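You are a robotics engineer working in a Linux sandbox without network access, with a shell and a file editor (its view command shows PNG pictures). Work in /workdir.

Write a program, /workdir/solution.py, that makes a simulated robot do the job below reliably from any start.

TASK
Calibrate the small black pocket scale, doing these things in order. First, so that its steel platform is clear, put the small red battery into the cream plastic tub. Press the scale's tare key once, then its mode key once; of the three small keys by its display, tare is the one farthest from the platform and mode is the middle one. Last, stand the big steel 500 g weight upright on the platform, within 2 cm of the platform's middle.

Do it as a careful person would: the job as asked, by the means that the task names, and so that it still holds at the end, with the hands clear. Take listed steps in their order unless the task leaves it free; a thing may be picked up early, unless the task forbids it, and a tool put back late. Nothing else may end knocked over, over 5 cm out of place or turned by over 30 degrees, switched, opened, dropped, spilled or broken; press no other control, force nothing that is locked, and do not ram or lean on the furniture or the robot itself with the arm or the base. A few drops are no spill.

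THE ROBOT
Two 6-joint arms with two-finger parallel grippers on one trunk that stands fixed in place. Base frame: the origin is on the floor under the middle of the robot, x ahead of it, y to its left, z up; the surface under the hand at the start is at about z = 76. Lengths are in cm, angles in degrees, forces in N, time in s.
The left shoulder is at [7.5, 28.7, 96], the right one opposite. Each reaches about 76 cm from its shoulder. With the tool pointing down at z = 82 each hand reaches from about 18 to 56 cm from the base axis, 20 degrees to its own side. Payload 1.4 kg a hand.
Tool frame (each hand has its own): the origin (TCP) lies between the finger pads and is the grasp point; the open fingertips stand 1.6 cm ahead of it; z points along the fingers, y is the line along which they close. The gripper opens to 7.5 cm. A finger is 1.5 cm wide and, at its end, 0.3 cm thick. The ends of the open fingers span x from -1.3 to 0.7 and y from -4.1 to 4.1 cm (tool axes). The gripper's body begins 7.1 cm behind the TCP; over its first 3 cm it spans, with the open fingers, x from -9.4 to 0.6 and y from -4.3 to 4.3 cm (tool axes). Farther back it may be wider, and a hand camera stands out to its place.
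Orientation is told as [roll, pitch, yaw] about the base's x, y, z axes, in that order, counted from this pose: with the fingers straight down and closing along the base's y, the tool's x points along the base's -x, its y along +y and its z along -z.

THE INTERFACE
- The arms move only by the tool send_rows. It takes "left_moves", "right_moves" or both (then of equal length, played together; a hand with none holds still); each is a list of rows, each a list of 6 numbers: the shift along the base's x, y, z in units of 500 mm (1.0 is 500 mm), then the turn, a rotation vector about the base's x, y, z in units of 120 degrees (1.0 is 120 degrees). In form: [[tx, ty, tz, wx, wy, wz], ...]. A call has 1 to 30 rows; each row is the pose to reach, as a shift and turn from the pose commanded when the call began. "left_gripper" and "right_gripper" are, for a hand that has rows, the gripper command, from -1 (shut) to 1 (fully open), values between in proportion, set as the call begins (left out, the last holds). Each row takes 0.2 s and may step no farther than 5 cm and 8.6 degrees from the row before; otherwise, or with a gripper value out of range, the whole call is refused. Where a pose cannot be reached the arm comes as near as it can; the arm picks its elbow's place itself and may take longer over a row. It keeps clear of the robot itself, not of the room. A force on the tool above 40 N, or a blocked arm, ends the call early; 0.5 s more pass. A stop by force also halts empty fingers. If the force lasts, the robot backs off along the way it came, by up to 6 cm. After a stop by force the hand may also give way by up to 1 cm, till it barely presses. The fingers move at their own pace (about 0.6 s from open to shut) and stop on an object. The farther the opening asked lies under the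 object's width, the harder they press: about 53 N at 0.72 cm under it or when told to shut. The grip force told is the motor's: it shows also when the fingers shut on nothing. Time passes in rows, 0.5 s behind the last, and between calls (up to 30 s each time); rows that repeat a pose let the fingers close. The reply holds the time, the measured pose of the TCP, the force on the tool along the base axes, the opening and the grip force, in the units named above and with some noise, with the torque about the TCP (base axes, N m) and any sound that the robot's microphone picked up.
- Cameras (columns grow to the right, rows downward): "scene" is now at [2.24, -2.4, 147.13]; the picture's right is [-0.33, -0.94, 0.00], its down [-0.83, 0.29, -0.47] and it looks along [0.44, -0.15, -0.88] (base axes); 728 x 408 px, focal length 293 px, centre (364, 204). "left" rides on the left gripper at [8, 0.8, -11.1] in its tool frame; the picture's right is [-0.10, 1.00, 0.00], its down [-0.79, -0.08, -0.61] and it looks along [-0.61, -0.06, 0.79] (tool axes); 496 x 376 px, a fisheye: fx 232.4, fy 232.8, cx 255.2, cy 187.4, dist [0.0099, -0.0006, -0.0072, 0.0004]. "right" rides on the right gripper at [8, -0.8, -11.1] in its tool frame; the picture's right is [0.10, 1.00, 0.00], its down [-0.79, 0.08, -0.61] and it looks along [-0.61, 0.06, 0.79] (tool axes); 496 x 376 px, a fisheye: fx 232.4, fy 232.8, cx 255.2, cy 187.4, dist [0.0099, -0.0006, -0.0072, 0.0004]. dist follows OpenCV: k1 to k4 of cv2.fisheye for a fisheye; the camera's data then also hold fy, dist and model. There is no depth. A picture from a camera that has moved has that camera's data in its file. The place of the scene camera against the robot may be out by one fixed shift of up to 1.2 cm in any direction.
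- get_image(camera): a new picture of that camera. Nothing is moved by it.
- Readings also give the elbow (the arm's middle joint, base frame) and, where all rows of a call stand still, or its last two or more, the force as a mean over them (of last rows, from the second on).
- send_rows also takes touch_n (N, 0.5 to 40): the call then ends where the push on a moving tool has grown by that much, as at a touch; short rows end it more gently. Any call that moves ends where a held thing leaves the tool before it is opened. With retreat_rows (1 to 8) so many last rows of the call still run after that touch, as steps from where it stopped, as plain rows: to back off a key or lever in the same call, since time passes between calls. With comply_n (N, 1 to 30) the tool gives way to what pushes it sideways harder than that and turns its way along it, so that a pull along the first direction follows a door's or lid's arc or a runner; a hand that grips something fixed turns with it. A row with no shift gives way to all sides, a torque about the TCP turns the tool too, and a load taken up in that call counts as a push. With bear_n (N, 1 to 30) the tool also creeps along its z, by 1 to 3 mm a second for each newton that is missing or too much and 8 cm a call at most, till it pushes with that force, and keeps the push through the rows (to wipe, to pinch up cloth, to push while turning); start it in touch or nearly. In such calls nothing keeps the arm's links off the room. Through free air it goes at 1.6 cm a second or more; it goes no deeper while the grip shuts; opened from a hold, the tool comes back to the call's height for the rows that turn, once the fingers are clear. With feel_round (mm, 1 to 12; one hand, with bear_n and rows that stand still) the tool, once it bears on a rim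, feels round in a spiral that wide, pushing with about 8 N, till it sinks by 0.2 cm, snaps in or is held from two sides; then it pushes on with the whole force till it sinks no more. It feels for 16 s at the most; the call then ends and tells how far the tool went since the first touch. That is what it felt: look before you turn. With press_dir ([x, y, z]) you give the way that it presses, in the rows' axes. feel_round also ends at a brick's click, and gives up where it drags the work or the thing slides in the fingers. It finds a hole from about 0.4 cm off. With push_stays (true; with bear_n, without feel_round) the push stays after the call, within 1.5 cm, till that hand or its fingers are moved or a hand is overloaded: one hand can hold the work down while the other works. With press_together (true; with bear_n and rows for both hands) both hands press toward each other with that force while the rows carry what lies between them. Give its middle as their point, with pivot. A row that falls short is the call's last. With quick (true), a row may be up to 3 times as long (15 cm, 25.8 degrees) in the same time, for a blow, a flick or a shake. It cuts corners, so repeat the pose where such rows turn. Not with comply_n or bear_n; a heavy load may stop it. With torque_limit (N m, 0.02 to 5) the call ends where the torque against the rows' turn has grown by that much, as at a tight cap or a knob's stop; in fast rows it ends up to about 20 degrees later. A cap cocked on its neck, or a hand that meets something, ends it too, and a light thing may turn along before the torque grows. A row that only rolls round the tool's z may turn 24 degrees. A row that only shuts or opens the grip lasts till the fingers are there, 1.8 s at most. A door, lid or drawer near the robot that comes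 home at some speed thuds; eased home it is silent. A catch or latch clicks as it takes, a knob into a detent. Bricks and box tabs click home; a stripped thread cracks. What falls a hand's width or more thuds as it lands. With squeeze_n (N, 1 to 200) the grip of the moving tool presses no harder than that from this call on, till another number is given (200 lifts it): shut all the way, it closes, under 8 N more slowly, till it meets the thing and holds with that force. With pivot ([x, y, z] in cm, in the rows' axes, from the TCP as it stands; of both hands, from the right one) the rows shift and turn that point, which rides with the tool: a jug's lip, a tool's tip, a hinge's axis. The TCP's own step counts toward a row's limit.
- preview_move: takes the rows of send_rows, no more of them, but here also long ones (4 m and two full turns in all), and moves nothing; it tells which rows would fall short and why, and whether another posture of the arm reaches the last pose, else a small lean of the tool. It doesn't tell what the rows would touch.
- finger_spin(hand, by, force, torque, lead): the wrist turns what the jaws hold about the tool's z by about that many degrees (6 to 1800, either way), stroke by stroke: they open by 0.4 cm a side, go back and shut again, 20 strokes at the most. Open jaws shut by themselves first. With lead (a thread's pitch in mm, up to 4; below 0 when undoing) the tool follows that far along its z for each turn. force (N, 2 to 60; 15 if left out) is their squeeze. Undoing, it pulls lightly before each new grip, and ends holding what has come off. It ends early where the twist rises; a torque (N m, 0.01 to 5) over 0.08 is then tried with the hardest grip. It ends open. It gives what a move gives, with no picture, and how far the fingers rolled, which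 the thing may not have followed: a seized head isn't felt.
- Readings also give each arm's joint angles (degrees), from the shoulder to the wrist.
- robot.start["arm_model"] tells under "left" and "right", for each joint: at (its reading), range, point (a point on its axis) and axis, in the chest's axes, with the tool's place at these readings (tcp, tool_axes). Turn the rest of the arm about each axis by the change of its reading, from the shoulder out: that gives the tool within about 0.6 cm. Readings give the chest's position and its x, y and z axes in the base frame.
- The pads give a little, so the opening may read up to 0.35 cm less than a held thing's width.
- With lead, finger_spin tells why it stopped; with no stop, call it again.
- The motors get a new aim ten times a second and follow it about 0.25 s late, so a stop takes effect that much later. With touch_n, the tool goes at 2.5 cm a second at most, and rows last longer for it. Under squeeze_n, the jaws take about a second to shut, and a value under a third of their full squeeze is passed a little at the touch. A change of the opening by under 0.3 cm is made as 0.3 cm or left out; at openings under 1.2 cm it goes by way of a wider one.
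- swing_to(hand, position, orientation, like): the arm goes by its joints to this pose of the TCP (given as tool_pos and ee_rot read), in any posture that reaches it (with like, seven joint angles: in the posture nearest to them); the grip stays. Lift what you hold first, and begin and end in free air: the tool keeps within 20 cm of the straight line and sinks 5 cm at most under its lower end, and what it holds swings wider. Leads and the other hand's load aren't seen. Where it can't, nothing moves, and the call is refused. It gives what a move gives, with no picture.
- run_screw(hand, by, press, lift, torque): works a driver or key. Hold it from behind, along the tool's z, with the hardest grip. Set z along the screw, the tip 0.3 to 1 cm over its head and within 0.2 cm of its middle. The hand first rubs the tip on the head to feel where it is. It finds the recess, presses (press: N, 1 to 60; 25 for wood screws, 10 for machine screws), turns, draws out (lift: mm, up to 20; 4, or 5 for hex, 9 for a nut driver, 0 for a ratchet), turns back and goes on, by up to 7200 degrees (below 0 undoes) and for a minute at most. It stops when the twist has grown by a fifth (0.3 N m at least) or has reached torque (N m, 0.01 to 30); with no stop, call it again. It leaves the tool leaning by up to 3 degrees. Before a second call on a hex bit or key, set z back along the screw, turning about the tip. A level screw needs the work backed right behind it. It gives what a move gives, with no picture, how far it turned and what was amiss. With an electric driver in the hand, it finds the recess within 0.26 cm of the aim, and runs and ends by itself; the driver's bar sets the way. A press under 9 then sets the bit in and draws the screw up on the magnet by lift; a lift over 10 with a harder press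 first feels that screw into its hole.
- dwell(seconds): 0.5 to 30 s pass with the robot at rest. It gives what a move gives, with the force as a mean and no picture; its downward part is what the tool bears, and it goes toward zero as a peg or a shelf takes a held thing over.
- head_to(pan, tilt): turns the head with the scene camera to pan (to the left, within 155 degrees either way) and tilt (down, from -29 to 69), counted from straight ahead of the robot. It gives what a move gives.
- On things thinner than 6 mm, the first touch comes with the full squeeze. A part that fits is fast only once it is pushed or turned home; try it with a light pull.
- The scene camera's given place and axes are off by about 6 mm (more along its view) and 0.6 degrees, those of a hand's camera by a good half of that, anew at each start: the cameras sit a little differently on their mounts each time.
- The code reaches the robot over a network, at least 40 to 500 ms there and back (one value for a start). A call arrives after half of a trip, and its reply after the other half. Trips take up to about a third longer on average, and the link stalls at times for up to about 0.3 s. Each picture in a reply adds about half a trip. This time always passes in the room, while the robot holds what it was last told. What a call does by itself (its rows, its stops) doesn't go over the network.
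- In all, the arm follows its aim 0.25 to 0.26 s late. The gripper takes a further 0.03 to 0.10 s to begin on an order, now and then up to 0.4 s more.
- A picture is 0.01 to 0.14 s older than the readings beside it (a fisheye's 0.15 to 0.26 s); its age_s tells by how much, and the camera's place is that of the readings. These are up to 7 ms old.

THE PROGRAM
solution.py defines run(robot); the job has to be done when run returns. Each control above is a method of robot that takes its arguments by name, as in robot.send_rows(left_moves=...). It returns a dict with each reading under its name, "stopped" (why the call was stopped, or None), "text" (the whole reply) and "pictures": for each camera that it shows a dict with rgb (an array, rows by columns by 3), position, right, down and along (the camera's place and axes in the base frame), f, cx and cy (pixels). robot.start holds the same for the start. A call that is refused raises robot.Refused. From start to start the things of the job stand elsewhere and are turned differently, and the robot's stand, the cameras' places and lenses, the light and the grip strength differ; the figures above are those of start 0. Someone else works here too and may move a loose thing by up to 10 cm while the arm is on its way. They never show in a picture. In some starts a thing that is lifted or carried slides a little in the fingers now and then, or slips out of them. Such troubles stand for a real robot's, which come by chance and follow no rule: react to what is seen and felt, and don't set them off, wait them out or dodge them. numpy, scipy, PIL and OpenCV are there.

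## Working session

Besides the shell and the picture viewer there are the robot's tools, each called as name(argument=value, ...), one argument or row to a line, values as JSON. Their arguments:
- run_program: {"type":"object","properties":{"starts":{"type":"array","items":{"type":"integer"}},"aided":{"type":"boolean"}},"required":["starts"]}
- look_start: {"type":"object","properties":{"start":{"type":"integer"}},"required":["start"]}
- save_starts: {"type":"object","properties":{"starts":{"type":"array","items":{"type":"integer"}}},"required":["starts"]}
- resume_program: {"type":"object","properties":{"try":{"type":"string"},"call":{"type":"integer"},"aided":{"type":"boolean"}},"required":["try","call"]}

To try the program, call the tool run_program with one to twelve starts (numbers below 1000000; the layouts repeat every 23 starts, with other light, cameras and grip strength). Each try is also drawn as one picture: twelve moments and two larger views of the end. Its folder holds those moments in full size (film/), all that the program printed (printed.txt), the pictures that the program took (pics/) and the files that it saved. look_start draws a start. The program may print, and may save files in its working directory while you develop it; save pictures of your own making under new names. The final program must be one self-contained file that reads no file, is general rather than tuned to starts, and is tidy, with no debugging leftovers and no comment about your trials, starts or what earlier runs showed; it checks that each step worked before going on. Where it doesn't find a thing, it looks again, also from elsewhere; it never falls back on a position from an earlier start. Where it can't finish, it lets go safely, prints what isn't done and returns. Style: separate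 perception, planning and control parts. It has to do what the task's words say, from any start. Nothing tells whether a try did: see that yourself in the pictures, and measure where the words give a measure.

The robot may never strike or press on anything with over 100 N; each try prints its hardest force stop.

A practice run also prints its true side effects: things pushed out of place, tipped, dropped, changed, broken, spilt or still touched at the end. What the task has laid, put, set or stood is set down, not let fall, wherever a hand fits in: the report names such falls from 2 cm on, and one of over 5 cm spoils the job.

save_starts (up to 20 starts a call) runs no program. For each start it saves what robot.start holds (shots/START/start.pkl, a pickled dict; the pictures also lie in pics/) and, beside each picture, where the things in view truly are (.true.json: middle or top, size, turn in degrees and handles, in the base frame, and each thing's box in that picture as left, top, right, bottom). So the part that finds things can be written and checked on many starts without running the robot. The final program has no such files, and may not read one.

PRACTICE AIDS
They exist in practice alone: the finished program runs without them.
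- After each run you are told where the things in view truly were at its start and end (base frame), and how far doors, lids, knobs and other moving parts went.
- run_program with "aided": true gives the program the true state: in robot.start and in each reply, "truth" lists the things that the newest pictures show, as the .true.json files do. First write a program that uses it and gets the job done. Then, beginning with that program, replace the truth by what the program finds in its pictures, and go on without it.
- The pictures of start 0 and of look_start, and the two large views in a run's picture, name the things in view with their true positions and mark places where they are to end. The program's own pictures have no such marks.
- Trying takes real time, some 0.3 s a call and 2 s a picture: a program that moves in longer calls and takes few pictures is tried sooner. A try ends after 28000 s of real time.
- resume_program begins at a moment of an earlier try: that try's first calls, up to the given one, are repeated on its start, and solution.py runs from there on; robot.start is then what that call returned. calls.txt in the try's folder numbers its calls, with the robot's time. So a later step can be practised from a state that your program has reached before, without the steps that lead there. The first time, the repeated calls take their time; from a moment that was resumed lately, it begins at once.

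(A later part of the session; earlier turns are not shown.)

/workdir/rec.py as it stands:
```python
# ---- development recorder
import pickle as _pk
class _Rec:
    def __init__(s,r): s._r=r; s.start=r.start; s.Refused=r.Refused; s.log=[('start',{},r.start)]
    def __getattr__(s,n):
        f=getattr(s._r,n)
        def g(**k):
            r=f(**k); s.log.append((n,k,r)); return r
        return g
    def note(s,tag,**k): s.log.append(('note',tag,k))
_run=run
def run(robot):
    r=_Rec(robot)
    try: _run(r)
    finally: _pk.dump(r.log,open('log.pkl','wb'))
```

View /workdir/v/a.png

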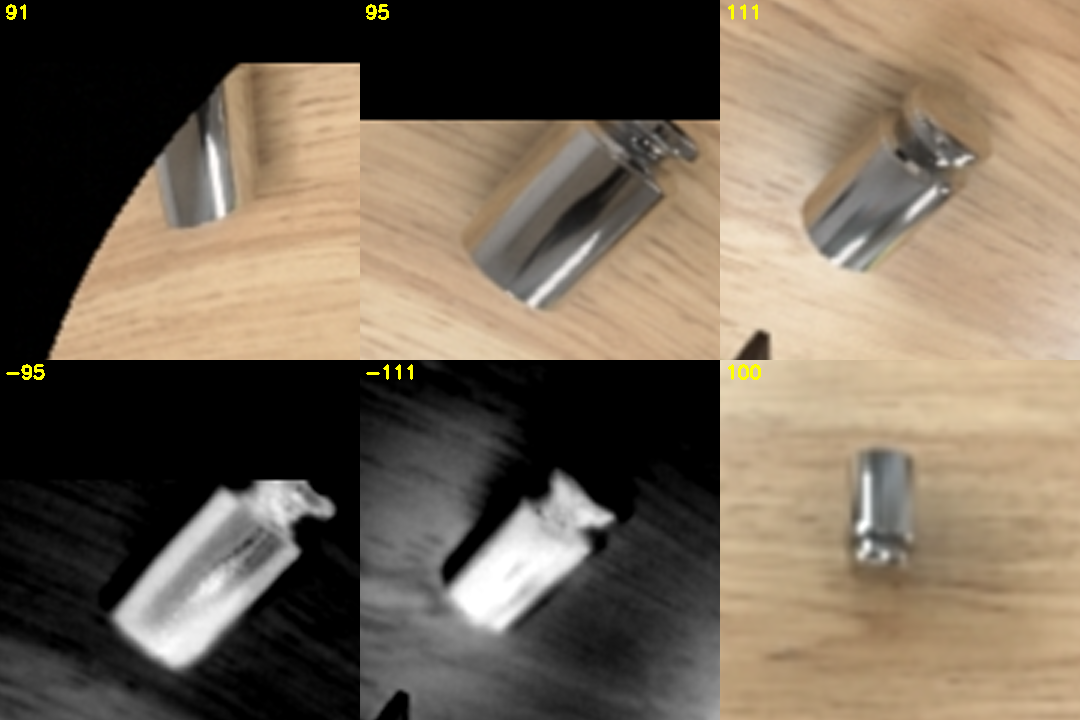

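```bash
cd /workdir; ls; wc -l src/*.py; cat build.sh
```

```text
__pycache__
base.py
build.sh
cam0.py
dev.py
disp.png
disp.py
ed.py
exp1.py
exp2.py
exp3.py
finger.pkl
fits.pkl
kin.py
knock.py
kt.sh
lst.py
mont.py
nw.py
pics
rec.py
rp.py
runs
sfit.py
shots
sol_v1.py
solution.py
src
src_ctx2
src_ctx3
src_ctx4
start0
static.py
surveys.pkl
t1.py
t10.py
t11.py
t12.py
t13.py
t14.py
t15.py
t16.py
t17.py
t18.py
t19.py
t2.py
t20.py
t21.py
t22.py
t23.py
t24.py
t25.py
t26.py
t27.py
t28.py
t29.py
t3.py
t30.py
t31.py
t32.py
t33.py
t34.py
t35.py
t36.py
t37.py
t38.py
t39.py
t4.py
t40.py
t41.py
t42.py
t43.py
t44.py
t45.py
t46.py
t47.py
t48.py
t49.py
t5.py
t50.py
t51.py
t52.py
t53.py
t54.py
t55.py
t56.py
t6.py
t7.py
t8.py
t9.py
v
views.pkl
vw.py
zs.py
  129 src/00_head.py
  196 src/10_view.py
   97 src/11_scale.py
  203 src/12_things.py
   96 src/13_battery.py
  231 src/20_kin.py
  212 src/30_hand.py
  470 src/40_job.py
 1634 total
#!/bin/sh
cd /workdir; cat src/*.py > solution.py; [ "$1" = final ] || cat rec.py >> solution.py; python -m py_compile solution.py
```

```bash
cd /workdir; cat src/00_head.py src/10_view.py src/11_scale.py
```

```text
"""Calibrate the pocket scale: battery into the tub, tare key, mode key, weight onto the platform.

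Lengths are in cm and angles in radians, unless a name says otherwise. A pose is a pair
(position, axes), with the axes as the columns of a matrix.
"""
from copy import copy
from dataclasses import dataclass, replace
from functools import partial
from itertools import product

import cv2
import numpy as np
from scipy.ndimage import gaussian_filter, map_coordinates, maximum_filter
from scipy.optimize import least_squares
from scipy.spatial.transform import Rotation

# ----------------------------------------------------------------------------------------------
# The things, the hand, and some geometry
# ----------------------------------------------------------------------------------------------

TABLE_Z = 76.0
WORK_AREA = np.array([40.0, 0.0, TABLE_Z])
UP = np.array([0.0, 0.0, 1.0])
FINGERS_DOWN = np.diag([-1.0, 1.0, -1.0])

# The scale's frame stands on the table under its middle; x runs from the keys to the platform.
SCALE_HALF = np.array([6.3, 3.8])
SCALE_TOP = 2.1
PLATFORM = np.array([1.4, 0.0, SCALE_TOP])
KEYS = {"tare": np.array([-4.91, -1.98, SCALE_TOP]),
        "mode": np.array([-4.26, -1.98, SCALE_TOP])}
KEY_ROW_HALF = np.array([0.95, 0.65])      # the three keys, with the mode key in their middle

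BATTERY_RADIUS, BATTERY_RED_LENGTH, BATTERY_CAP_LENGTH = 0.5, 3.45, 1.0
TUB_RADIUS, TUB_HEIGHT = 3.48, 6.0
WEIGHT_RADIUS, WEIGHT_HEIGHT = 1.9, 6.6

# Tool frame: the edge of the fingertips on the camera's side, and the outline of one finger
# round its tip, with y counted from the finger's pad.
FULL_OPENING = 7.5
TIP_EDGE = np.array([0.54, 0.0, 1.66])
FINGER_OUTLINE = np.array([
    [0.75, 1.97, -4.39], [0.75, 1.65, -3.64], [0.75, 1.34, -2.89], [0.75, 1.02, -2.14],
    [0.75, 0.65, -1.14], [0.75, 0.52, -0.39], [0.75, 0.39, 0.36], [0.75, 0.27, 1.01],
    [0.54, 0.10, 1.66],
    [-0.73, 0.04, 1.41], [-1.11, 0.03, 0.91], [-1.54, 0.02, 0.36], [-2.12, 0.03, -0.39],
    [-2.70, 0.06, -1.14], [-3.28, 0.08, -1.89]])
FINGER_ROOT = np.array([[0.75, 0.0, -7.1], [0.75, 2.6, -7.1], [0.75, 2.4, -5.0], [-7.0, 0.0, -7.1]])
CUBE = np.array(list(product((-1.0, 0.0, 1.0), repeat=3)))
GRIPPER_BODY = [-4.4, 0.0, -8.6] + CUBE * [5.0, 4.3, 1.5]
CAMERA_BODY = [8.5, 0.0, -11.8] + CUBE * [2.2, 3.0, 2.2]


class Trouble(Exception):
    """Something did not go as planned."""


def rotation(vector):
    return cv2.Rodrigues(np.asarray(vector, float))[0]


def rotation_vector(matrix):
    return Rotation.from_matrix(matrix).as_rotvec()


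def turned_by(yaw):
    return rotation(UP * yaw)


def heading(yaw):
    return np.array([np.cos(yaw), np.sin(yaw), 0.0])


def bearing(vector):
    return np.arctan2(vector[1], vector[0])


def unit(vectors):
    return vectors / (np.linalg.norm(vectors, axis=-1, keepdims=True) + 1e-12)


def wrapped(angle, period=2 * np.pi):
    return (angle + period / 2) % period - period / 2


def at_height(point, z):
    return np.array([point[0], point[1], z])


def ground_distance(a, b):
    return np.hypot(a[0] - b[0], a[1] - b[1])


def placed(pose, points):
    """Points given in the frame of a pose, in the frame that the pose is told in."""
    return pose[0] + np.asarray(points) @ pose[1].T


def within(pose, points):
    """The inverse of placed."""
    return (np.asarray(points) - pose[0]) @ pose[1]


def relative(frame, pose):
    return within(frame, pose[0]), frame[1].T @ pose[1]


def composed(frame, pose):
    return placed(frame, pose[0]), frame[1] @ pose[1]


def raised(pose, height):
    return pose[0] + height * UP, pose[1]


def over_scale(scale, point):
    return bool((abs(within(scale, point)[:2]) < SCALE_HALF - 0.1).all())


def finger_points(opening):
    """The corners of the two fingers, in the tool's frame."""
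    finger = np.vstack([FINGER_OUTLINE, FINGER_ROOT]) + [0, opening / 2, 0]
    return finger, finger * [1, -1, 1]


def hand_points(opening):
    return np.vstack([*finger_points(opening), GRIPPER_BODY, CAMERA_BODY])


# ----------------------------------------------------------------------------------------------
# Perception: pictures in, places of things out
# ----------------------------------------------------------------------------------------------

def camera_pose(picture):
    left, _, right = np.linalg.svd(np.array([picture[k] for k in ("right", "down", "along")]).T)
    return np.array(picture["position"], float), left @ right


class View:
    """A picture, its lens, the camera's pose and the pixels that the robot's own hand hides."""

    def __init__(self, picture, pose=None):
        self.rgb = np.ascontiguousarray(picture["rgb"])
        self.pose = pose or camera_pose(picture)
        self.focal = np.array([picture["f"], picture.get("fy", picture["f"])])
        self.centre = np.array([picture["cx"], picture["cy"]])
        self.fisheye = picture.get("dist")
        self.hidden = np.zeros(self.rgb.shape[:2], bool)

    def _distortion(self, angle):
        return 1 + angle ** 2 * np.polyval(self.fisheye[::-1], angle ** 2)

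    def project(self, points):
        local = within(self.pose, points)
        if self.fisheye is None:
            return local[..., :2] / np.maximum(local[..., 2:], 1e-3) * self.focal + self.centre
        radius = np.linalg.norm(local[..., :2], axis=-1, keepdims=True) + 1e-9
        angle = np.arctan2(radius, local[..., 2:])
        angle = angle * self._distortion(np.minimum(angle, 1.4))
        return local[..., :2] * angle / radius * self.focal + self.centre

    def rays(self, pixels):
        flat = (np.asarray(pixels, float) - self.centre) / self.focal
        radius = np.linalg.norm(flat, axis=-1, keepdims=True) + 1e-9
        angle = np.arctan(radius) if self.fisheye is None else radius
        if self.fisheye is not None:
            for _ in range(5):
                angle = radius / self._distortion(angle)
        return np.concatenate([flat * np.sin(angle) / radius, np.cos(angle)], -1) @ self.pose[1].T

    def on_plane(self, pixels, z):
        rays = self.rays(pixels)
        return self.pose[0] + rays * (z - self.pose[0][2]) / np.minimum(rays[..., 2:], -1e-3)

    def sees(self, pixels):
        last = np.array(self.hidden.shape[::-1]) - 1
        index = np.clip(np.round(pixels), 0, last).astype(int)
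        inside = ((pixels > 2) & (pixels < last - 2)).all(-1)
        return inside & ~self.hidden[index[..., 1], index[..., 0]]

    def sample(self, image, points):
        """An image's values at points in the room, and which of these are in view."""
        pixels = self.project(points)
        values = map_coordinates(image, [pixels[..., 1], pixels[..., 0]], order=1, mode="nearest")
        return values, self.sees(pixels)

    def pixels_per_cm(self, point):
        return self.focal[0] / np.linalg.norm(point - self.pose[0])

    def brightness(self):
        return gaussian_filter(self.rgb[..., 1:].mean(2), 0.5)

    def hide(self, points, margin=4):
        """Count as hidden what lies behind the convex body with these corners."""
        mask = np.zeros(self.hidden.shape, np.uint8)
        corners = np.round(np.clip(self.project(points), -1e4, 1e4)).astype(np.int32)
        cv2.fillConvexPoly(mask, cv2.convexHull(corners), 1)
        self.hidden |= cv2.dilate(mask, np.ones((2 * margin + 1,) * 2, np.uint8)) > 0

    def without(self, points):
        """A copy in which this body is hidden too."""
        view = copy(self)
        view.hidden = self.hidden.copy()
        view.hide(points)
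        return view

    def hide_own_hand(self, tool, opening):
        for finger in finger_points(opening):
            self.hide(placed(tool, finger))
        self.hidden[int(self.project(placed(tool, [0.75, 0, -6.2]))[1]) - 4:] = True


class TopView:
    """A level patch at height z as seen from straight above: rows along x, columns along y."""

    def __init__(self, view, middle, half, z, resolution):
        self.resolution = resolution
        steps = np.arange(-half, half, 0.5 / resolution)
        x, y = np.meshgrid(middle[0] + steps, middle[1] + steps, indexing="ij")
        points = np.dstack([x, y, np.full_like(x, z)])
        pixels = view.project(points).astype(np.float32)
        rgb = cv2.remap(view.rgb, pixels[..., 0], pixels[..., 1], cv2.INTER_LINEAR,
                        borderMode=cv2.BORDER_REPLICATE)
        self.rgb, self.points, self.seen = (
            cv2.resize(layer.astype(np.float32), None, fx=0.5, fy=0.5, interpolation=cv2.INTER_AREA)
            for layer in (rgb, points, view.sees(pixels)))


def correlate(image, kernel):
    return cv2.filter2D(image.astype(np.float32), -1, kernel.astype(np.float32),
                        borderType=cv2.BORDER_REPLICATE)


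@dataclass
class Outline:
    """Points on a thing's edges, in its own frame."""
    points: np.ndarray
    along: np.ndarray      # the direction of the edge
    rising: np.ndarray     # the direction in which the picture's value rises
    room: np.ndarray       # how far the edge may be sought without mistaking another for it


@dataclass
class Fit:
    pose: tuple
    score: float           # the share of the visible outline that the picture confirms
    visible: float         # the share of the outline that is in view


def steepest_rise(image, pixels, normals, reach):
    """Where the image rises most along each normal, within reach pixels, and by how much."""
    steps = np.arange(-reach - 1, reach + 1.01, 0.25)
    samples = pixels[:, None] + normals[:, None] * steps[:, None]
    profile = map_coordinates(image, [samples[..., 1], samples[..., 0]], order=1, mode="nearest")
    rise, steps = profile[:, 6:] - profile[:, :-6], steps[3:-3]
    before, here, after = rise[:, :-2], rise[:, 1:-1], rise[:, 2:]
    peaks = np.where((here > before) & (here >= after), here, 0.0)
    best = (peaks * np.exp(-0.35 * (steps[1:-1] / reach) ** 2)).argmax(1)
    pick = np.arange(len(best)), best
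    bend = np.minimum(before[pick] - 2 * here[pick] + after[pick], -1e-9)
    offset = steps[1:-1][best] + 0.25 * np.clip((before[pick] - after[pick]) / (2 * bend), -1, 1)
    return pixels + normals * offset[:, None], peaks[pick]


def fit_outline(view, image, outline, pose, reaches, contrast, stiffness, tolerance=0.7):
    """Move a pose till its outline lies on the image's edges, sought ever more narrowly.

    stiffness holds the pose back, in pixels per cm of shift and per radian of turn. The blur
    that lets bright areas spread over dark ones is fitted along with the pose.
    """
    start, change = pose, np.zeros(7)
    ppc = view.pixels_per_cm(pose[0])

    def moved(x):
        return start[0] + x[:3], rotation(x[3:6]) @ start[1]

    for reach in reaches:
        pixels, along, rising = (view.project(placed(pose, outline.points + 0.01 * way))
                                 for way in (0, outline.along, outline.rising))
        normals = unit((along - pixels)[:, ::-1] * [-1, 1])
        normals *= np.sign(((rising - pixels) * normals).sum(1, keepdims=True))
        reach_px = max(1.5, reach * ppc)
        found, strength = steepest_rise(image, pixels, normals, reach_px)
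        visible = view.sees(pixels)
        used = visible & (strength > contrast) & (outline.room >= reach)
        if used.sum() < 10:
            return Fit(start, 0.0, visible.mean())

        def gaps(x):
            model = view.project(placed(moved(x), outline.points[used]))
            return ((model - found[used]) * normals[used]).sum(1) - x[6]

        softness = max(tolerance / 2, reach_px / 5)
        change = least_squares(
            lambda x: np.r_[np.sign(g := gaps(x)) * softness * np.sqrt(np.log1p((g / softness) ** 2)),
                            x[:6] * stiffness, 2 * x[6]],
            change, method="lm", max_nfev=200).x
        pose = moved(change)
    return Fit(pose, (abs(gaps(change)) < tolerance).sum() / visible.sum(), visible.mean())


def best_fit(fits, least, ample):
    """The pose of the best fit, if it scores at least so much. An ample score ends the trying."""
    best = None
    for fit in fits:
        if fit.score >= (best.score if best else least):
            best = fit
            if fit.score >= ample:
                break
    return best.pose if best else None


def find_fingers(view, tool, opening):
    """The tool's pose as the outline of its open fingers shows it."""
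    along = np.gradient(FINGER_OUTLINE, axis=0)
    tip = FINGER_OUTLINE[:, 2].argmax()
    along[tip - 1], along[tip], along[tip + 1] = along[tip - 2], [0, 1, 0], along[tip + 2]
    rising = np.array([[0, 1, 0]] * tip + [[0, 0, 1]] + [[0, -1, 0]] * (len(along) - tip - 1))
    both = [np.vstack([part, part * [1, -1, 1]])
            for part in (FINGER_OUTLINE + [0, opening / 2, 0], along, rising)]
    outline = Outline(*both, np.full(2 * len(along), np.inf))
    return fit_outline(view, gaussian_filter(view.rgb.mean(2), 0.5), outline, tool,
                       (0.8, 0.7, 0.35, 0.18, 0.12), 15, [0.5] * 3 + [1e4] * 3)


def scale_outline():
    rows = []

    def edge(start, end, z, rising, room, count):
        rows.extend([*point, z, *rising, room] for point in np.linspace(start, end, count))

    for y in np.linspace(-2.8, 2.8, 23):                                   # the panel's front
        rows.append([-5.595 + y * y / 60, y, 2.07, 1, -y / 30, 1.0])
    for side in (-1, 1):
        y = 3.05 * side
        edge((-5.2, y), (-2.9, y), 1.97, (0, -side), 1.0, 10)              # the panel's sides
        edge((-2.3, y), (0.5, y), 1.93, (0, -side), 1.0, 10)               # the platform's rails
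        edge((2.2, y), (5.3, y), 1.93, (0, -side), 1.0, 10)
        y = -1.98 + 0.64 * side
        edge((-4.95, y), (-3.55, y), 2.05, (0, side), 0.15, 3)             # the ends of the keys
    edge((5.22, -2.4), (5.22, 2.4), 2.08, (-1, 0), 1.0, 18)                # the platform's back
    edge((-5.08, -0.8), (-5.08, 2.3), 2.03, (-1, 0), 0.25, 14)             # the display
    edge((-3.37, -0.8), (-3.37, 2.3), 2.03, (1, 0), 0.25, 14)
    edge((-4.9, -1.07), (-3.5, -1.07), 1.97, (0, -1), 0.25, 7)
    edge((-4.9, 2.51), (-3.5, 2.51), 1.97, (0, 1), 0.25, 7)
    edge((-5.18, -2.35), (-5.18, -1.65), 2.05, (-1, 0), 0.15, 4)           # the row of keys
    edge((-3.35, -2.35), (-3.35, -1.65), 2.10, (1, 0), 0.15, 4)
    edge((-2.765, -2.4), (-2.765, 2.4), 2.05, (-1, 0), 0.15, 16)           # the panel's back
    rows = np.array(rows)
    rising = np.c_[rows[:, 3:5], np.zeros(len(rows))]
    return Outline(rows[:, :3], np.cross(rising, UP), rising, rows[:, 5])


SCALE_OUTLINE = scale_outline()


def scale_templates(yaw, side_wall, resolution, size):
    """Lightness and warmth of the scale from above; its wall shows shifted by side_wall."""
    count = 2 * int(8.5 * resolution) + 1
    steps = (np.arange(3 * count) - (3 * count - 1) / 2) / (3 * resolution * size)
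    grid = np.dstack(np.meshgrid(steps, steps, indexing="ij"))
    axes = turned_by(yaw)[:2, :2]
    outside = np.min([np.linalg.norm(np.maximum(abs((grid - share * side_wall) @ axes)
                                                - SCALE_HALF + 1.2, 0), axis=2) - 1.2
                      for share in (0, 0.5, 1)], axis=0)
    x, y = np.moveaxis(grid @ axes, 2, 0)
    lightness, warmth = (outside > 0) * 1.0, (outside > 0) * 1.0
    for x0, x1, y0, y1, light, warm in ((-5.5, 5.4, -3.1, 3.1, 0.8, 0),         # steel top
                                        (-2.5, 5.3, -2.75, 2.75, 0.7, 0),       # platform
                                        (-5.1, -3.3, -1.1, 2.55, 0.55, 1.2),    # display
                                        (-5.2, -3.3, -2.65, -1.35, 0.35, 0)):   # keys
        part = (x > x0) & (x < x1) & (y > y0) & (y < y1)
        lightness[part], warmth[part] = light, warm
    window, *layers = (cv2.resize(layer, (count, count), interpolation=cv2.INTER_AREA)
                       for layer in ((outside < 1) * 1.0, lightness, warmth))
    layers = [(layer - np.average(layer, weights=window)) * window for layer in layers]
    return [2 * layer / abs(layer).sum() for layer in layers]


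def match_scale(view, middle, half, yaws, sizes=(1.0,)):
    """Rough poses of the scale, as (likeness, pose), the likeliest first."""
    z = TABLE_Z + 2.0
    top = TopView(view, middle, half, z, 3.5)
    grey = top.rgb.mean(2)
    usual = top.seen > 0.5
    if usual.mean() < 0.05:
        return []
    lightness = np.clip(1 + np.log((grey + 1) / (np.percentile(grey[usual], 75) + 1)) / np.log(6), 0, 1)
    warmth = (top.rgb[..., 0] - top.rgb[..., 2]) / (top.rgb[..., 0] + top.rgb[..., 2] + 40)
    warmth = np.clip(warmth / max(np.percentile(warmth[usual], 75), 0.05), 0, 1.3)
    lightness[~usual], warmth[~usual] = 0.7, 0.5
    eye = view.pose[0]
    side_wall = (eye - middle)[:2] * 1.7 / (eye[2] - TABLE_Z)
    matches = []
    for size in sizes:
        for yaw in yaws:
            light, warm = scale_templates(yaw, side_wall, top.resolution, size)
            response = correlate(lightness, light) + 0.5 * correlate(warmth, warm)
            best = np.unravel_index(response.argmax(), response.shape)
            position = eye + (top.points[best] - eye) / size - (z - TABLE_Z) * UP
            matches.append((response[best], (position, turned_by(yaw))))
    return sorted(matches, key=lambda match: -match[0])


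def find_scale(view, expected, least_visible):
    """The scale's full pose in a hand's picture, or None. It may have been moved."""
    def guesses():
        yield expected
        for spread, sizes in ((15, (0.9, 1.0, 1.1)), (180, (1.0,))):
            yaws = bearing(expected[1][:, 0]) + np.radians(np.arange(-spread, spread + 1, 7.5))
            yield from (pose for _, pose in match_scale(view, expected[0], 17, yaws, sizes)[:5])

    def plausible(fit):
        position, axes = fit.pose
        return fit.visible > least_visible and axes[2, 2] > np.cos(np.radians(10)) and abs(position[2] - TABLE_Z) < 3

    image = view.brightness()
    fits = (fit_outline(view, image, SCALE_OUTLINE, guess, (0.7, 0.4, 0.25, 0.15, 0.12), 8, [0.02] * 3 + [10] * 3)
            for guess in guesses())
    return best_fit(filter(plausible, fits), 0.78, 0.86)
```

```bash
cd /workdir; cat src/12_things.py src/13_battery.py
```

```text
def ground_grid(middle, half, step):
    steps = np.arange(-half, half + step / 2, step)
    x, y = np.meshgrid(middle[0] + steps, middle[1] + steps, indexing="ij")
    return np.dstack([x, y, np.full_like(x, TABLE_Z)])


def best_places(places, likeness, least):
    """The local maxima of a likeness that reach least, the likeliest first."""
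    tops = (likeness == maximum_filter(likeness, 9)) & (likeness >= least)
    return list(places[tops][np.argsort(-likeness[tops])])


def greyness(view, middle):
    """0 where a picture is as warm as the wooden top round middle, 1 where it is grey as steel."""
    logs = np.log(view.rgb + 8.0)
    warmth = gaussian_filter(logs[..., 0] - logs[..., 2], 0.6)
    values, seen = view.sample(warmth, ground_grid(middle, 16, 1.0))
    wood = np.percentile(values[seen], 60) if seen.any() else np.median(warmth)
    return np.clip((wood - warmth) / 0.38, 0, 1)


def arc(radius, z, first, last, count):
    angles = np.radians(np.linspace(first, last, count))
    return np.c_[radius * np.cos(angles), radius * np.sin(angles), np.full(count, z)]


def facing(view, places, points):
    """Points round each place, in a frame whose x points from there towards the camera."""
    towards = unit((view.pose[0] - places) * [1, 1, 0])[..., None, :]
    return (places[..., None, :] + points[:, :1] * towards + points[:, 1:2] * np.cross(UP, towards)
            + points[:, 2:] * UP)


def seen_mean(values, seen):
    """The mean of what is in view; where most is hidden, it counts for less."""
    return (values * seen).sum(-1) / np.maximum(seen.sum(-1), 0.7 * seen.shape[-1])


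def round_outline(points, outward, room):
    radial = unit(points * [1, 1, 0])
    return Outline(points, np.cross(UP, radial), radial * np.reshape(outward, (-1, 1)),
                   room * np.ones(len(points)))


def towards_camera(view, place):
    return place, turned_by(bearing(view.pose[0] - place))


def trial_places(view, match, expected, least):
    """Where to try a fit: at the expected place and the likeliest ones near it, then round them."""
    yield expected
    places = best_places(*match(view, expected, 14), least)[:4]
    yield from places
    for place in places:
        yield from place + arc(0.7, 0.0, 0, 300, 6)
    yield from expected + np.vstack([arc(1.0, 0, 0, 300, 6), arc(2.0, 0, 0, 330, 12)])


def match_tub(view, middle, half):
    """How much places look like the tub: a thin pale rim round a dim inside, half as warm as wood."""
    places, circle = ground_grid(middle, half, 0.5), arc(1.0, 0.0, 0, 345, 24)
    logs = np.log(view.brightness() + 8)
    size = 2 * int(0.2 * view.pixels_per_cm(middle) + 0.7) + 1
    ridges = maximum_filter(cv2.morphologyEx(logs, cv2.MORPH_TOPHAT, np.ones((size + 2,) * 2)), size)

    def ring(image, radius):
        return view.sample(image, places[..., None, :] + radius * circle + TUB_HEIGHT * UP)

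    (core, _), (outside, _), (rim, seen), (plain, _) = (
        ring(logs, 1.6), ring(logs, 4.2), ring(ridges, TUB_RADIUS), ring(ridges, 2.4))
    shape = seen_mean(np.tanh((rim - plain) / 0.06) + np.tanh((outside - core) / 0.15), seen) / 2
    grey = seen_mean(*ring(greyness(view, middle), 2.2))
    return places, shape - 2 * np.maximum(abs(grey - 0.45) - 0.25, 0)


def find_tub(view, expected):
    """The place of the tub's foot in a hand's picture, or None."""
    points = np.vstack([arc(TUB_RADIUS + side * 0.06, TUB_HEIGHT, 0, 354, 60) for side in (-1, 1)])
    outline = round_outline(points, np.repeat([1, -1], 60), np.repeat([1.0, 0.2], 60))
    image = view.brightness()
    fits = (fit_outline(view, image, outline, (place, np.eye(3)), (0.7, 0.5, 0.2, 0.15), 3,
                        [0.02, 0.02, 1.0] + [1e4] * 3, tolerance=1.0)
            for place in trial_places(view, match_tub, expected, 0.3))
    pose = best_fit((fit for fit in fits if fit.visible > 0.5), 0.55, 0.8)
    return pose and pose[0]


def match_weight(view, middle, half, alone=0.5):
    """Places that look like the weight: a grey knob and shoulder on a wall that mirrors the top.

    alone tells how much it counts against a place that the grey goes on to one side.
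    """
    places, grey = ground_grid(middle, half, 0.5), greyness(view, middle)
    steel = np.vstack([arc(0.5, 6.6, 0, 270, 4), arc(1.2, 6.5, 0, 320, 9), arc(1.6, 4.9, -75, 75, 7)])
    beside = np.vstack([arc(2.4, 6.3, 100, 260, 9), arc(2.6, 4.2, -100, 100, 11)])
    inner, (outer, seen) = (view.sample(grey, facing(view, places, points)) for points in (steel, beside))
    greyest_side = np.sort(np.where(seen, outer, 0.5))[..., -5:].mean(-1)
    around = (1 - alone) * seen_mean(outer, seen) + alone * greyest_side
    top = seen_mean(*inner) - around - 0.5 * (1 - seen.mean(-1))
    logs, wall = np.log(view.brightness() + 8), np.array([[1.9, 0.0, z] for z in (1.0, 2.0, 3.0)])
    left, centre, right = (view.sample(logs, facing(view, places, wall + [0, y, 0]))[0]
                           for y in (3.0, 0.0, -3.0))
    shade = np.tanh((np.minimum(left, right) - centre) / 0.15).mean(-1)
    return places, top + 0.25 * shade


def weight_body(foot):
    return foot + np.vstack([arc(WEIGHT_RADIUS + 0.2, z, 0, 330, 12) for z in (0, WEIGHT_HEIGHT)])


def find_weight_on_table(view, expected):
    """The place of the standing weight's foot, by its grey shoulder and knob, or None.

    Against a grey background the knob's far edge is lost, and its near edge has to serve.
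    """
    image, shoulder = greyness(view, expected), arc(1.79, 4.6, -95, 95, 24)
    for knob, least in ((arc(1.55, 6.35, 100, 260, 20), 0.62), (arc(1.6, 6.12, -45, 45, 16), 0.78)):
        outline = round_outline(np.vstack([shoulder, knob]), -1, 1.0)
        fits = (fit_outline(view, image, outline, towards_camera(view, place), (0.6, 0.35, 0.2),
                            0.12, [0.02, 0.02, 2.0] + [1e4] * 3, tolerance=1.2)
                for place in trial_places(view, partial(match_weight, alone=0), expected, 0.35))
        if pose := best_fit((fit for fit in fits if fit.visible > 0.5), least, 0.8):
            return pose[0]
    return None


def band_axes(view, middles, axis):
    """Axes on a fallen weight: along it, across it, and towards the grey band on its wall.

    The wall mirrors the room above half way between its top and its side that faces the camera.
    """
    eye = view.pose[0] - middles
    normal = unit(UP + unit(eye - (eye @ axis)[..., None] * axis))
    return np.stack([np.broadcast_to(axis, normal.shape), np.cross(normal, axis), normal], -1)


def match_fallen_weight(view, grey, middle):
    """The likeliest pose of a fallen weight, with the middle of its wall, and x towards its knob."""
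    places = ground_grid(middle, 14, 0.5).reshape(-1, 3) + WEIGHT_RADIUS * UP
    parts = [(1.0, product((-1.8, -0.6, 0.6, 1.8), (-0.85, 0.0, 0.85), [1.75])),     # wall
             (0.4, product([3.6], (-0.7, 0.0, 0.7), [1.4])),                         # knob
             (-0.8, product((-1.8, 0.0, 1.8, 3.6), (-2.1, 2.1), [1.0])),             # beside
             (-0.4, product((-2.9, 4.9), (-0.8, 0.8), [1.6])),                       # beyond
             (-0.2, product([2.9], (-1.3, 1.3), [1.3]))]                             # neck
    parts = [(share, np.array(list(points))) for share, points in parts]
    matches = []
    for axis in map(heading, np.radians(np.arange(0, 360, 15))):
        axes = band_axes(view, places, axis)
        likeness = 0
        for share, points in parts:
            values, seen = view.sample(grey, places[:, None] + points @ axes.swapaxes(1, 2))
            likeness += share * np.where(seen, values, 0.5).mean(1)
        best = likeness.argmax()
        matches.append((likeness[best], (places[best], axes[best])))
    return max(matches, key=lambda match: match[0])


def fallen_weight_outline():
    rows = [[s, 1.3 * side, 1.39, 0, -side] for s in np.linspace(-2.0, 1.9, 12) for side in (-1, 1)]
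    for end, radius, inwards in ((-2.3, WEIGHT_RADIUS, 1), (4.0, 1.6, -1)):
        rows += [[end, radius * np.sin(a), radius * np.cos(a), inwards, 0] for a in np.linspace(-0.6, 0.6, 7)]
    rows = np.array(rows)
    rising = np.c_[rows[:, 3:], np.zeros(len(rows))]
    return Outline(rows[:, :3], np.cross(rising, UP), rising, np.ones(len(rows)))


def find_fallen_weight(view, expected):
    """The pose of the weight if it lies on its side, as match_fallen_weight tells it, or None."""
    grey = greyness(view, expected)
    likeness, pose = match_fallen_weight(view, grey, expected)
    fit = fit_outline(view, grey, fallen_weight_outline(), pose, (0.6, 0.4, 0.25), 0.1,
                      [0.02, 0.02, 10, 1e4, 1e4, 1], tolerance=1.5)
    return likeness, fit


def weight_slide(view, foot):
    """How far a held weight hangs lower than with its foot at this place; 0 if it isn't seen."""
    points = np.vstack([arc(1.79, 4.6, -50, 50, 24), arc(1.55, 6.35, 130, 230, 16)])
    image, outline = greyness(view, foot), round_outline(points, -1, 1.0)
    fits = (fit_outline(view, image, outline, towards_camera(view, foot - slide * UP),
                        (0.6, 0.35, 0.2), 0.1, [2.0, 2.0, 0.02] + [1e4] * 3, tolerance=1.5)
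            for slide in (0, 0.7, 1.4, 2.1, 2.8))
    pose = best_fit(fits, 0.65, 0.75)
    return foot[2] - pose[0][2] if pose else 0.0


def find_weight_on_scale(view, expected):
    """The place of the weight's dark foot on the steel, if its grey knob is above it, or None."""
    outline = round_outline(arc(WEIGHT_RADIUS, 0.05, -65, 65, 24), 1, 1.0)
    image, grey = np.log(view.brightness() + 8), greyness(view, expected)
    places = at_height(expected, TABLE_Z + SCALE_TOP) + np.vstack(
        [np.zeros(3), arc(1.0, 0, 0, 300, 6), arc(2.0, 0, 0, 330, 12)])
    fits = (fit_outline(view, image, outline, towards_camera(view, place),
                        (0.8, 0.4, 0.2), 0.2, [0.02, 0.02] + [1e4] * 4, tolerance=1.2)
            for place in places)

    def upright(fit):
        return view.sample(grey, fit.pose[0] + arc(0.9, WEIGHT_HEIGHT, 0, 320, 9))[0].mean() > 0.5

    pose = best_fit(filter(upright, fits), 0.6, 0.8)
    return pose and pose[0]


@dataclass
class Battery:
    red_middle: np.ndarray
    axis: np.ndarray
    cap_ahead: float       # evidence that the pale cap is at the end that axis points to

    @property
    def middle(self):
        return self.red_middle + self.axis * np.tanh(self.cap_ahead) * BATTERY_CAP_LENGTH / 2


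def redness(view):
    red, green, blue = np.moveaxis(np.log(view.rgb + 20.0), 2, 0)
    value = red - green - 0.5 * np.maximum(green - blue, 0)
    return (value - np.median(value)) * ~view.hidden


def red_patches(view, ppc):
    """The outlines of the red patches in a picture, with the lettering on them filled in."""
    size = int(0.5 * ppc) | 1
    red = (gaussian_filter(redness(view), 0.6) > min(0.28, 0.05 * ppc)).astype(np.uint8)
    red = cv2.morphologyEx(red, cv2.MORPH_CLOSE, cv2.getStructuringElement(cv2.MORPH_ELLIPSE, (size, size)))
    outlines = cv2.findContours(red, cv2.RETR_EXTERNAL, cv2.CHAIN_APPROX_NONE)[0]
    return [outline[:, 0].astype(float) for outline in outlines if cv2.contourArea(outline) > 0.4 * ppc ** 2]


def cap_evidence(view, middle, axis):
    """Above 0 if the end that axis points to looks more like the pale cap than the other end."""
    logs = np.log(view.rgb + 20.0)
    side, top = np.cross(UP, axis), middle + 0.2 * UP

    def colour(along, across=0.0):
        points = [top + (along + a) * axis + (across + b) * side for a in (-0.15, 0, 0.15) for b in (-0.15, 0, 0.15)]
        return np.array([np.median(view.sample(logs[..., c], np.array(points))[0]) for c in range(3)])

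    white = colour(0.0)[0]

    def likeness(along):
        end = colour(along)
        standing_out = min(abs(end - colour(along, across)).mean() for across in (-1.0, 1.0))
        return min(standing_out, 0.3) - min(abs(end - white).mean(), 0.5) - min(end[0] - end[2], 0.3)

    reach = BATTERY_RED_LENGTH / 2 + 0.45
    return 4 * (likeness(reach) - likeness(-reach))


def find_battery(view, scale, near, within_cm):
    """The red battery nearest to a place, lying on the scale or on the table, or None."""
    found = []
    for patch in red_patches(view, view.pixels_per_cm(near)):
        on_top = view.on_plane(patch, TABLE_Z + SCALE_TOP + BATTERY_RADIUS)
        on_scale = over_scale(scale, on_top.mean(0))
        points = on_top if on_scale else view.on_plane(patch, TABLE_Z + BATTERY_RADIUS)
        moments = cv2.moments(cv2.convexHull(points[:, :2].astype(np.float32)))
        axis = heading(np.arctan2(2 * moments["mu11"], moments["mu20"] - moments["mu02"]) / 2)
        length, width = np.ptp(points @ axis), np.ptp(points @ np.cross(UP, axis))
        if 2.3 < length < 5.0 and 0.5 < width < min(2.4, 0.7 * length):
            middle = at_height(np.array([moments["m10"], moments["m01"]]) / moments["m00"], points[0, 2])
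            if ground_distance(middle, near) < within_cm:
                found.append(Battery(middle, axis, cap_evidence(view, middle, axis)))
    return min(found, key=lambda battery: ground_distance(battery.red_middle, near), default=None)


def battery_in_tub(view, tub):
    """Whether something red shows through the tub's mouth."""
    mouth = ground_grid(tub, TUB_RADIUS, 0.1).reshape(-1, 3)
    mouth = mouth[np.hypot(*(mouth - tub)[:, :2].T) < TUB_RADIUS - 0.3]
    mouth[:, 2] = tub[2] + TUB_HEIGHT
    red, seen = view.sample(gaussian_filter(redness(view), 0.6), mouth)
    return ((red > 0.25) & seen).sum() * 0.1 ** 2 > 0.25


def spot_scale(view, misses):
    """The scale's rough pose in a picture of the whole work area, or None."""
    matches = match_scale(view, WORK_AREA, 45, np.radians(np.arange(0, 360, 7.5)))
    rated = [(likeness - doubt(pose[0], [miss[0] for miss in misses]), pose)
             for likeness, pose in matches if likeness > 0.5]
    return max(rated, key=lambda match: match[0], default=(0, None))[1]


def spot_beside(view, match, scale, misses):
    """The likeliest place of a thing that stands beside the scale, or None."""
    places, likeness = match(view, scale[0], 45)
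    local = abs(within(scale, places)[..., :2])
    far = (np.maximum(np.linalg.norm(local, axis=-1) - 30, 0)
           + np.maximum(np.linalg.norm(places[..., :2], axis=-1) - 66, 0))
    likeness = likeness - 0.025 * far - (local < SCALE_HALF + 1).all(-1)
    rated = np.where(likeness > 0.35, likeness - doubt(places, misses), -np.inf)
    return places[np.unravel_index(rated.argmax(), rated.shape)] if likeness.max() > 0.35 else None


def doubt(places, misses):
    """Counts against places where a close look has found nothing."""
    return sum(0.15 * (np.linalg.norm(places - miss, axis=-1) < 6) for miss in misses)
```

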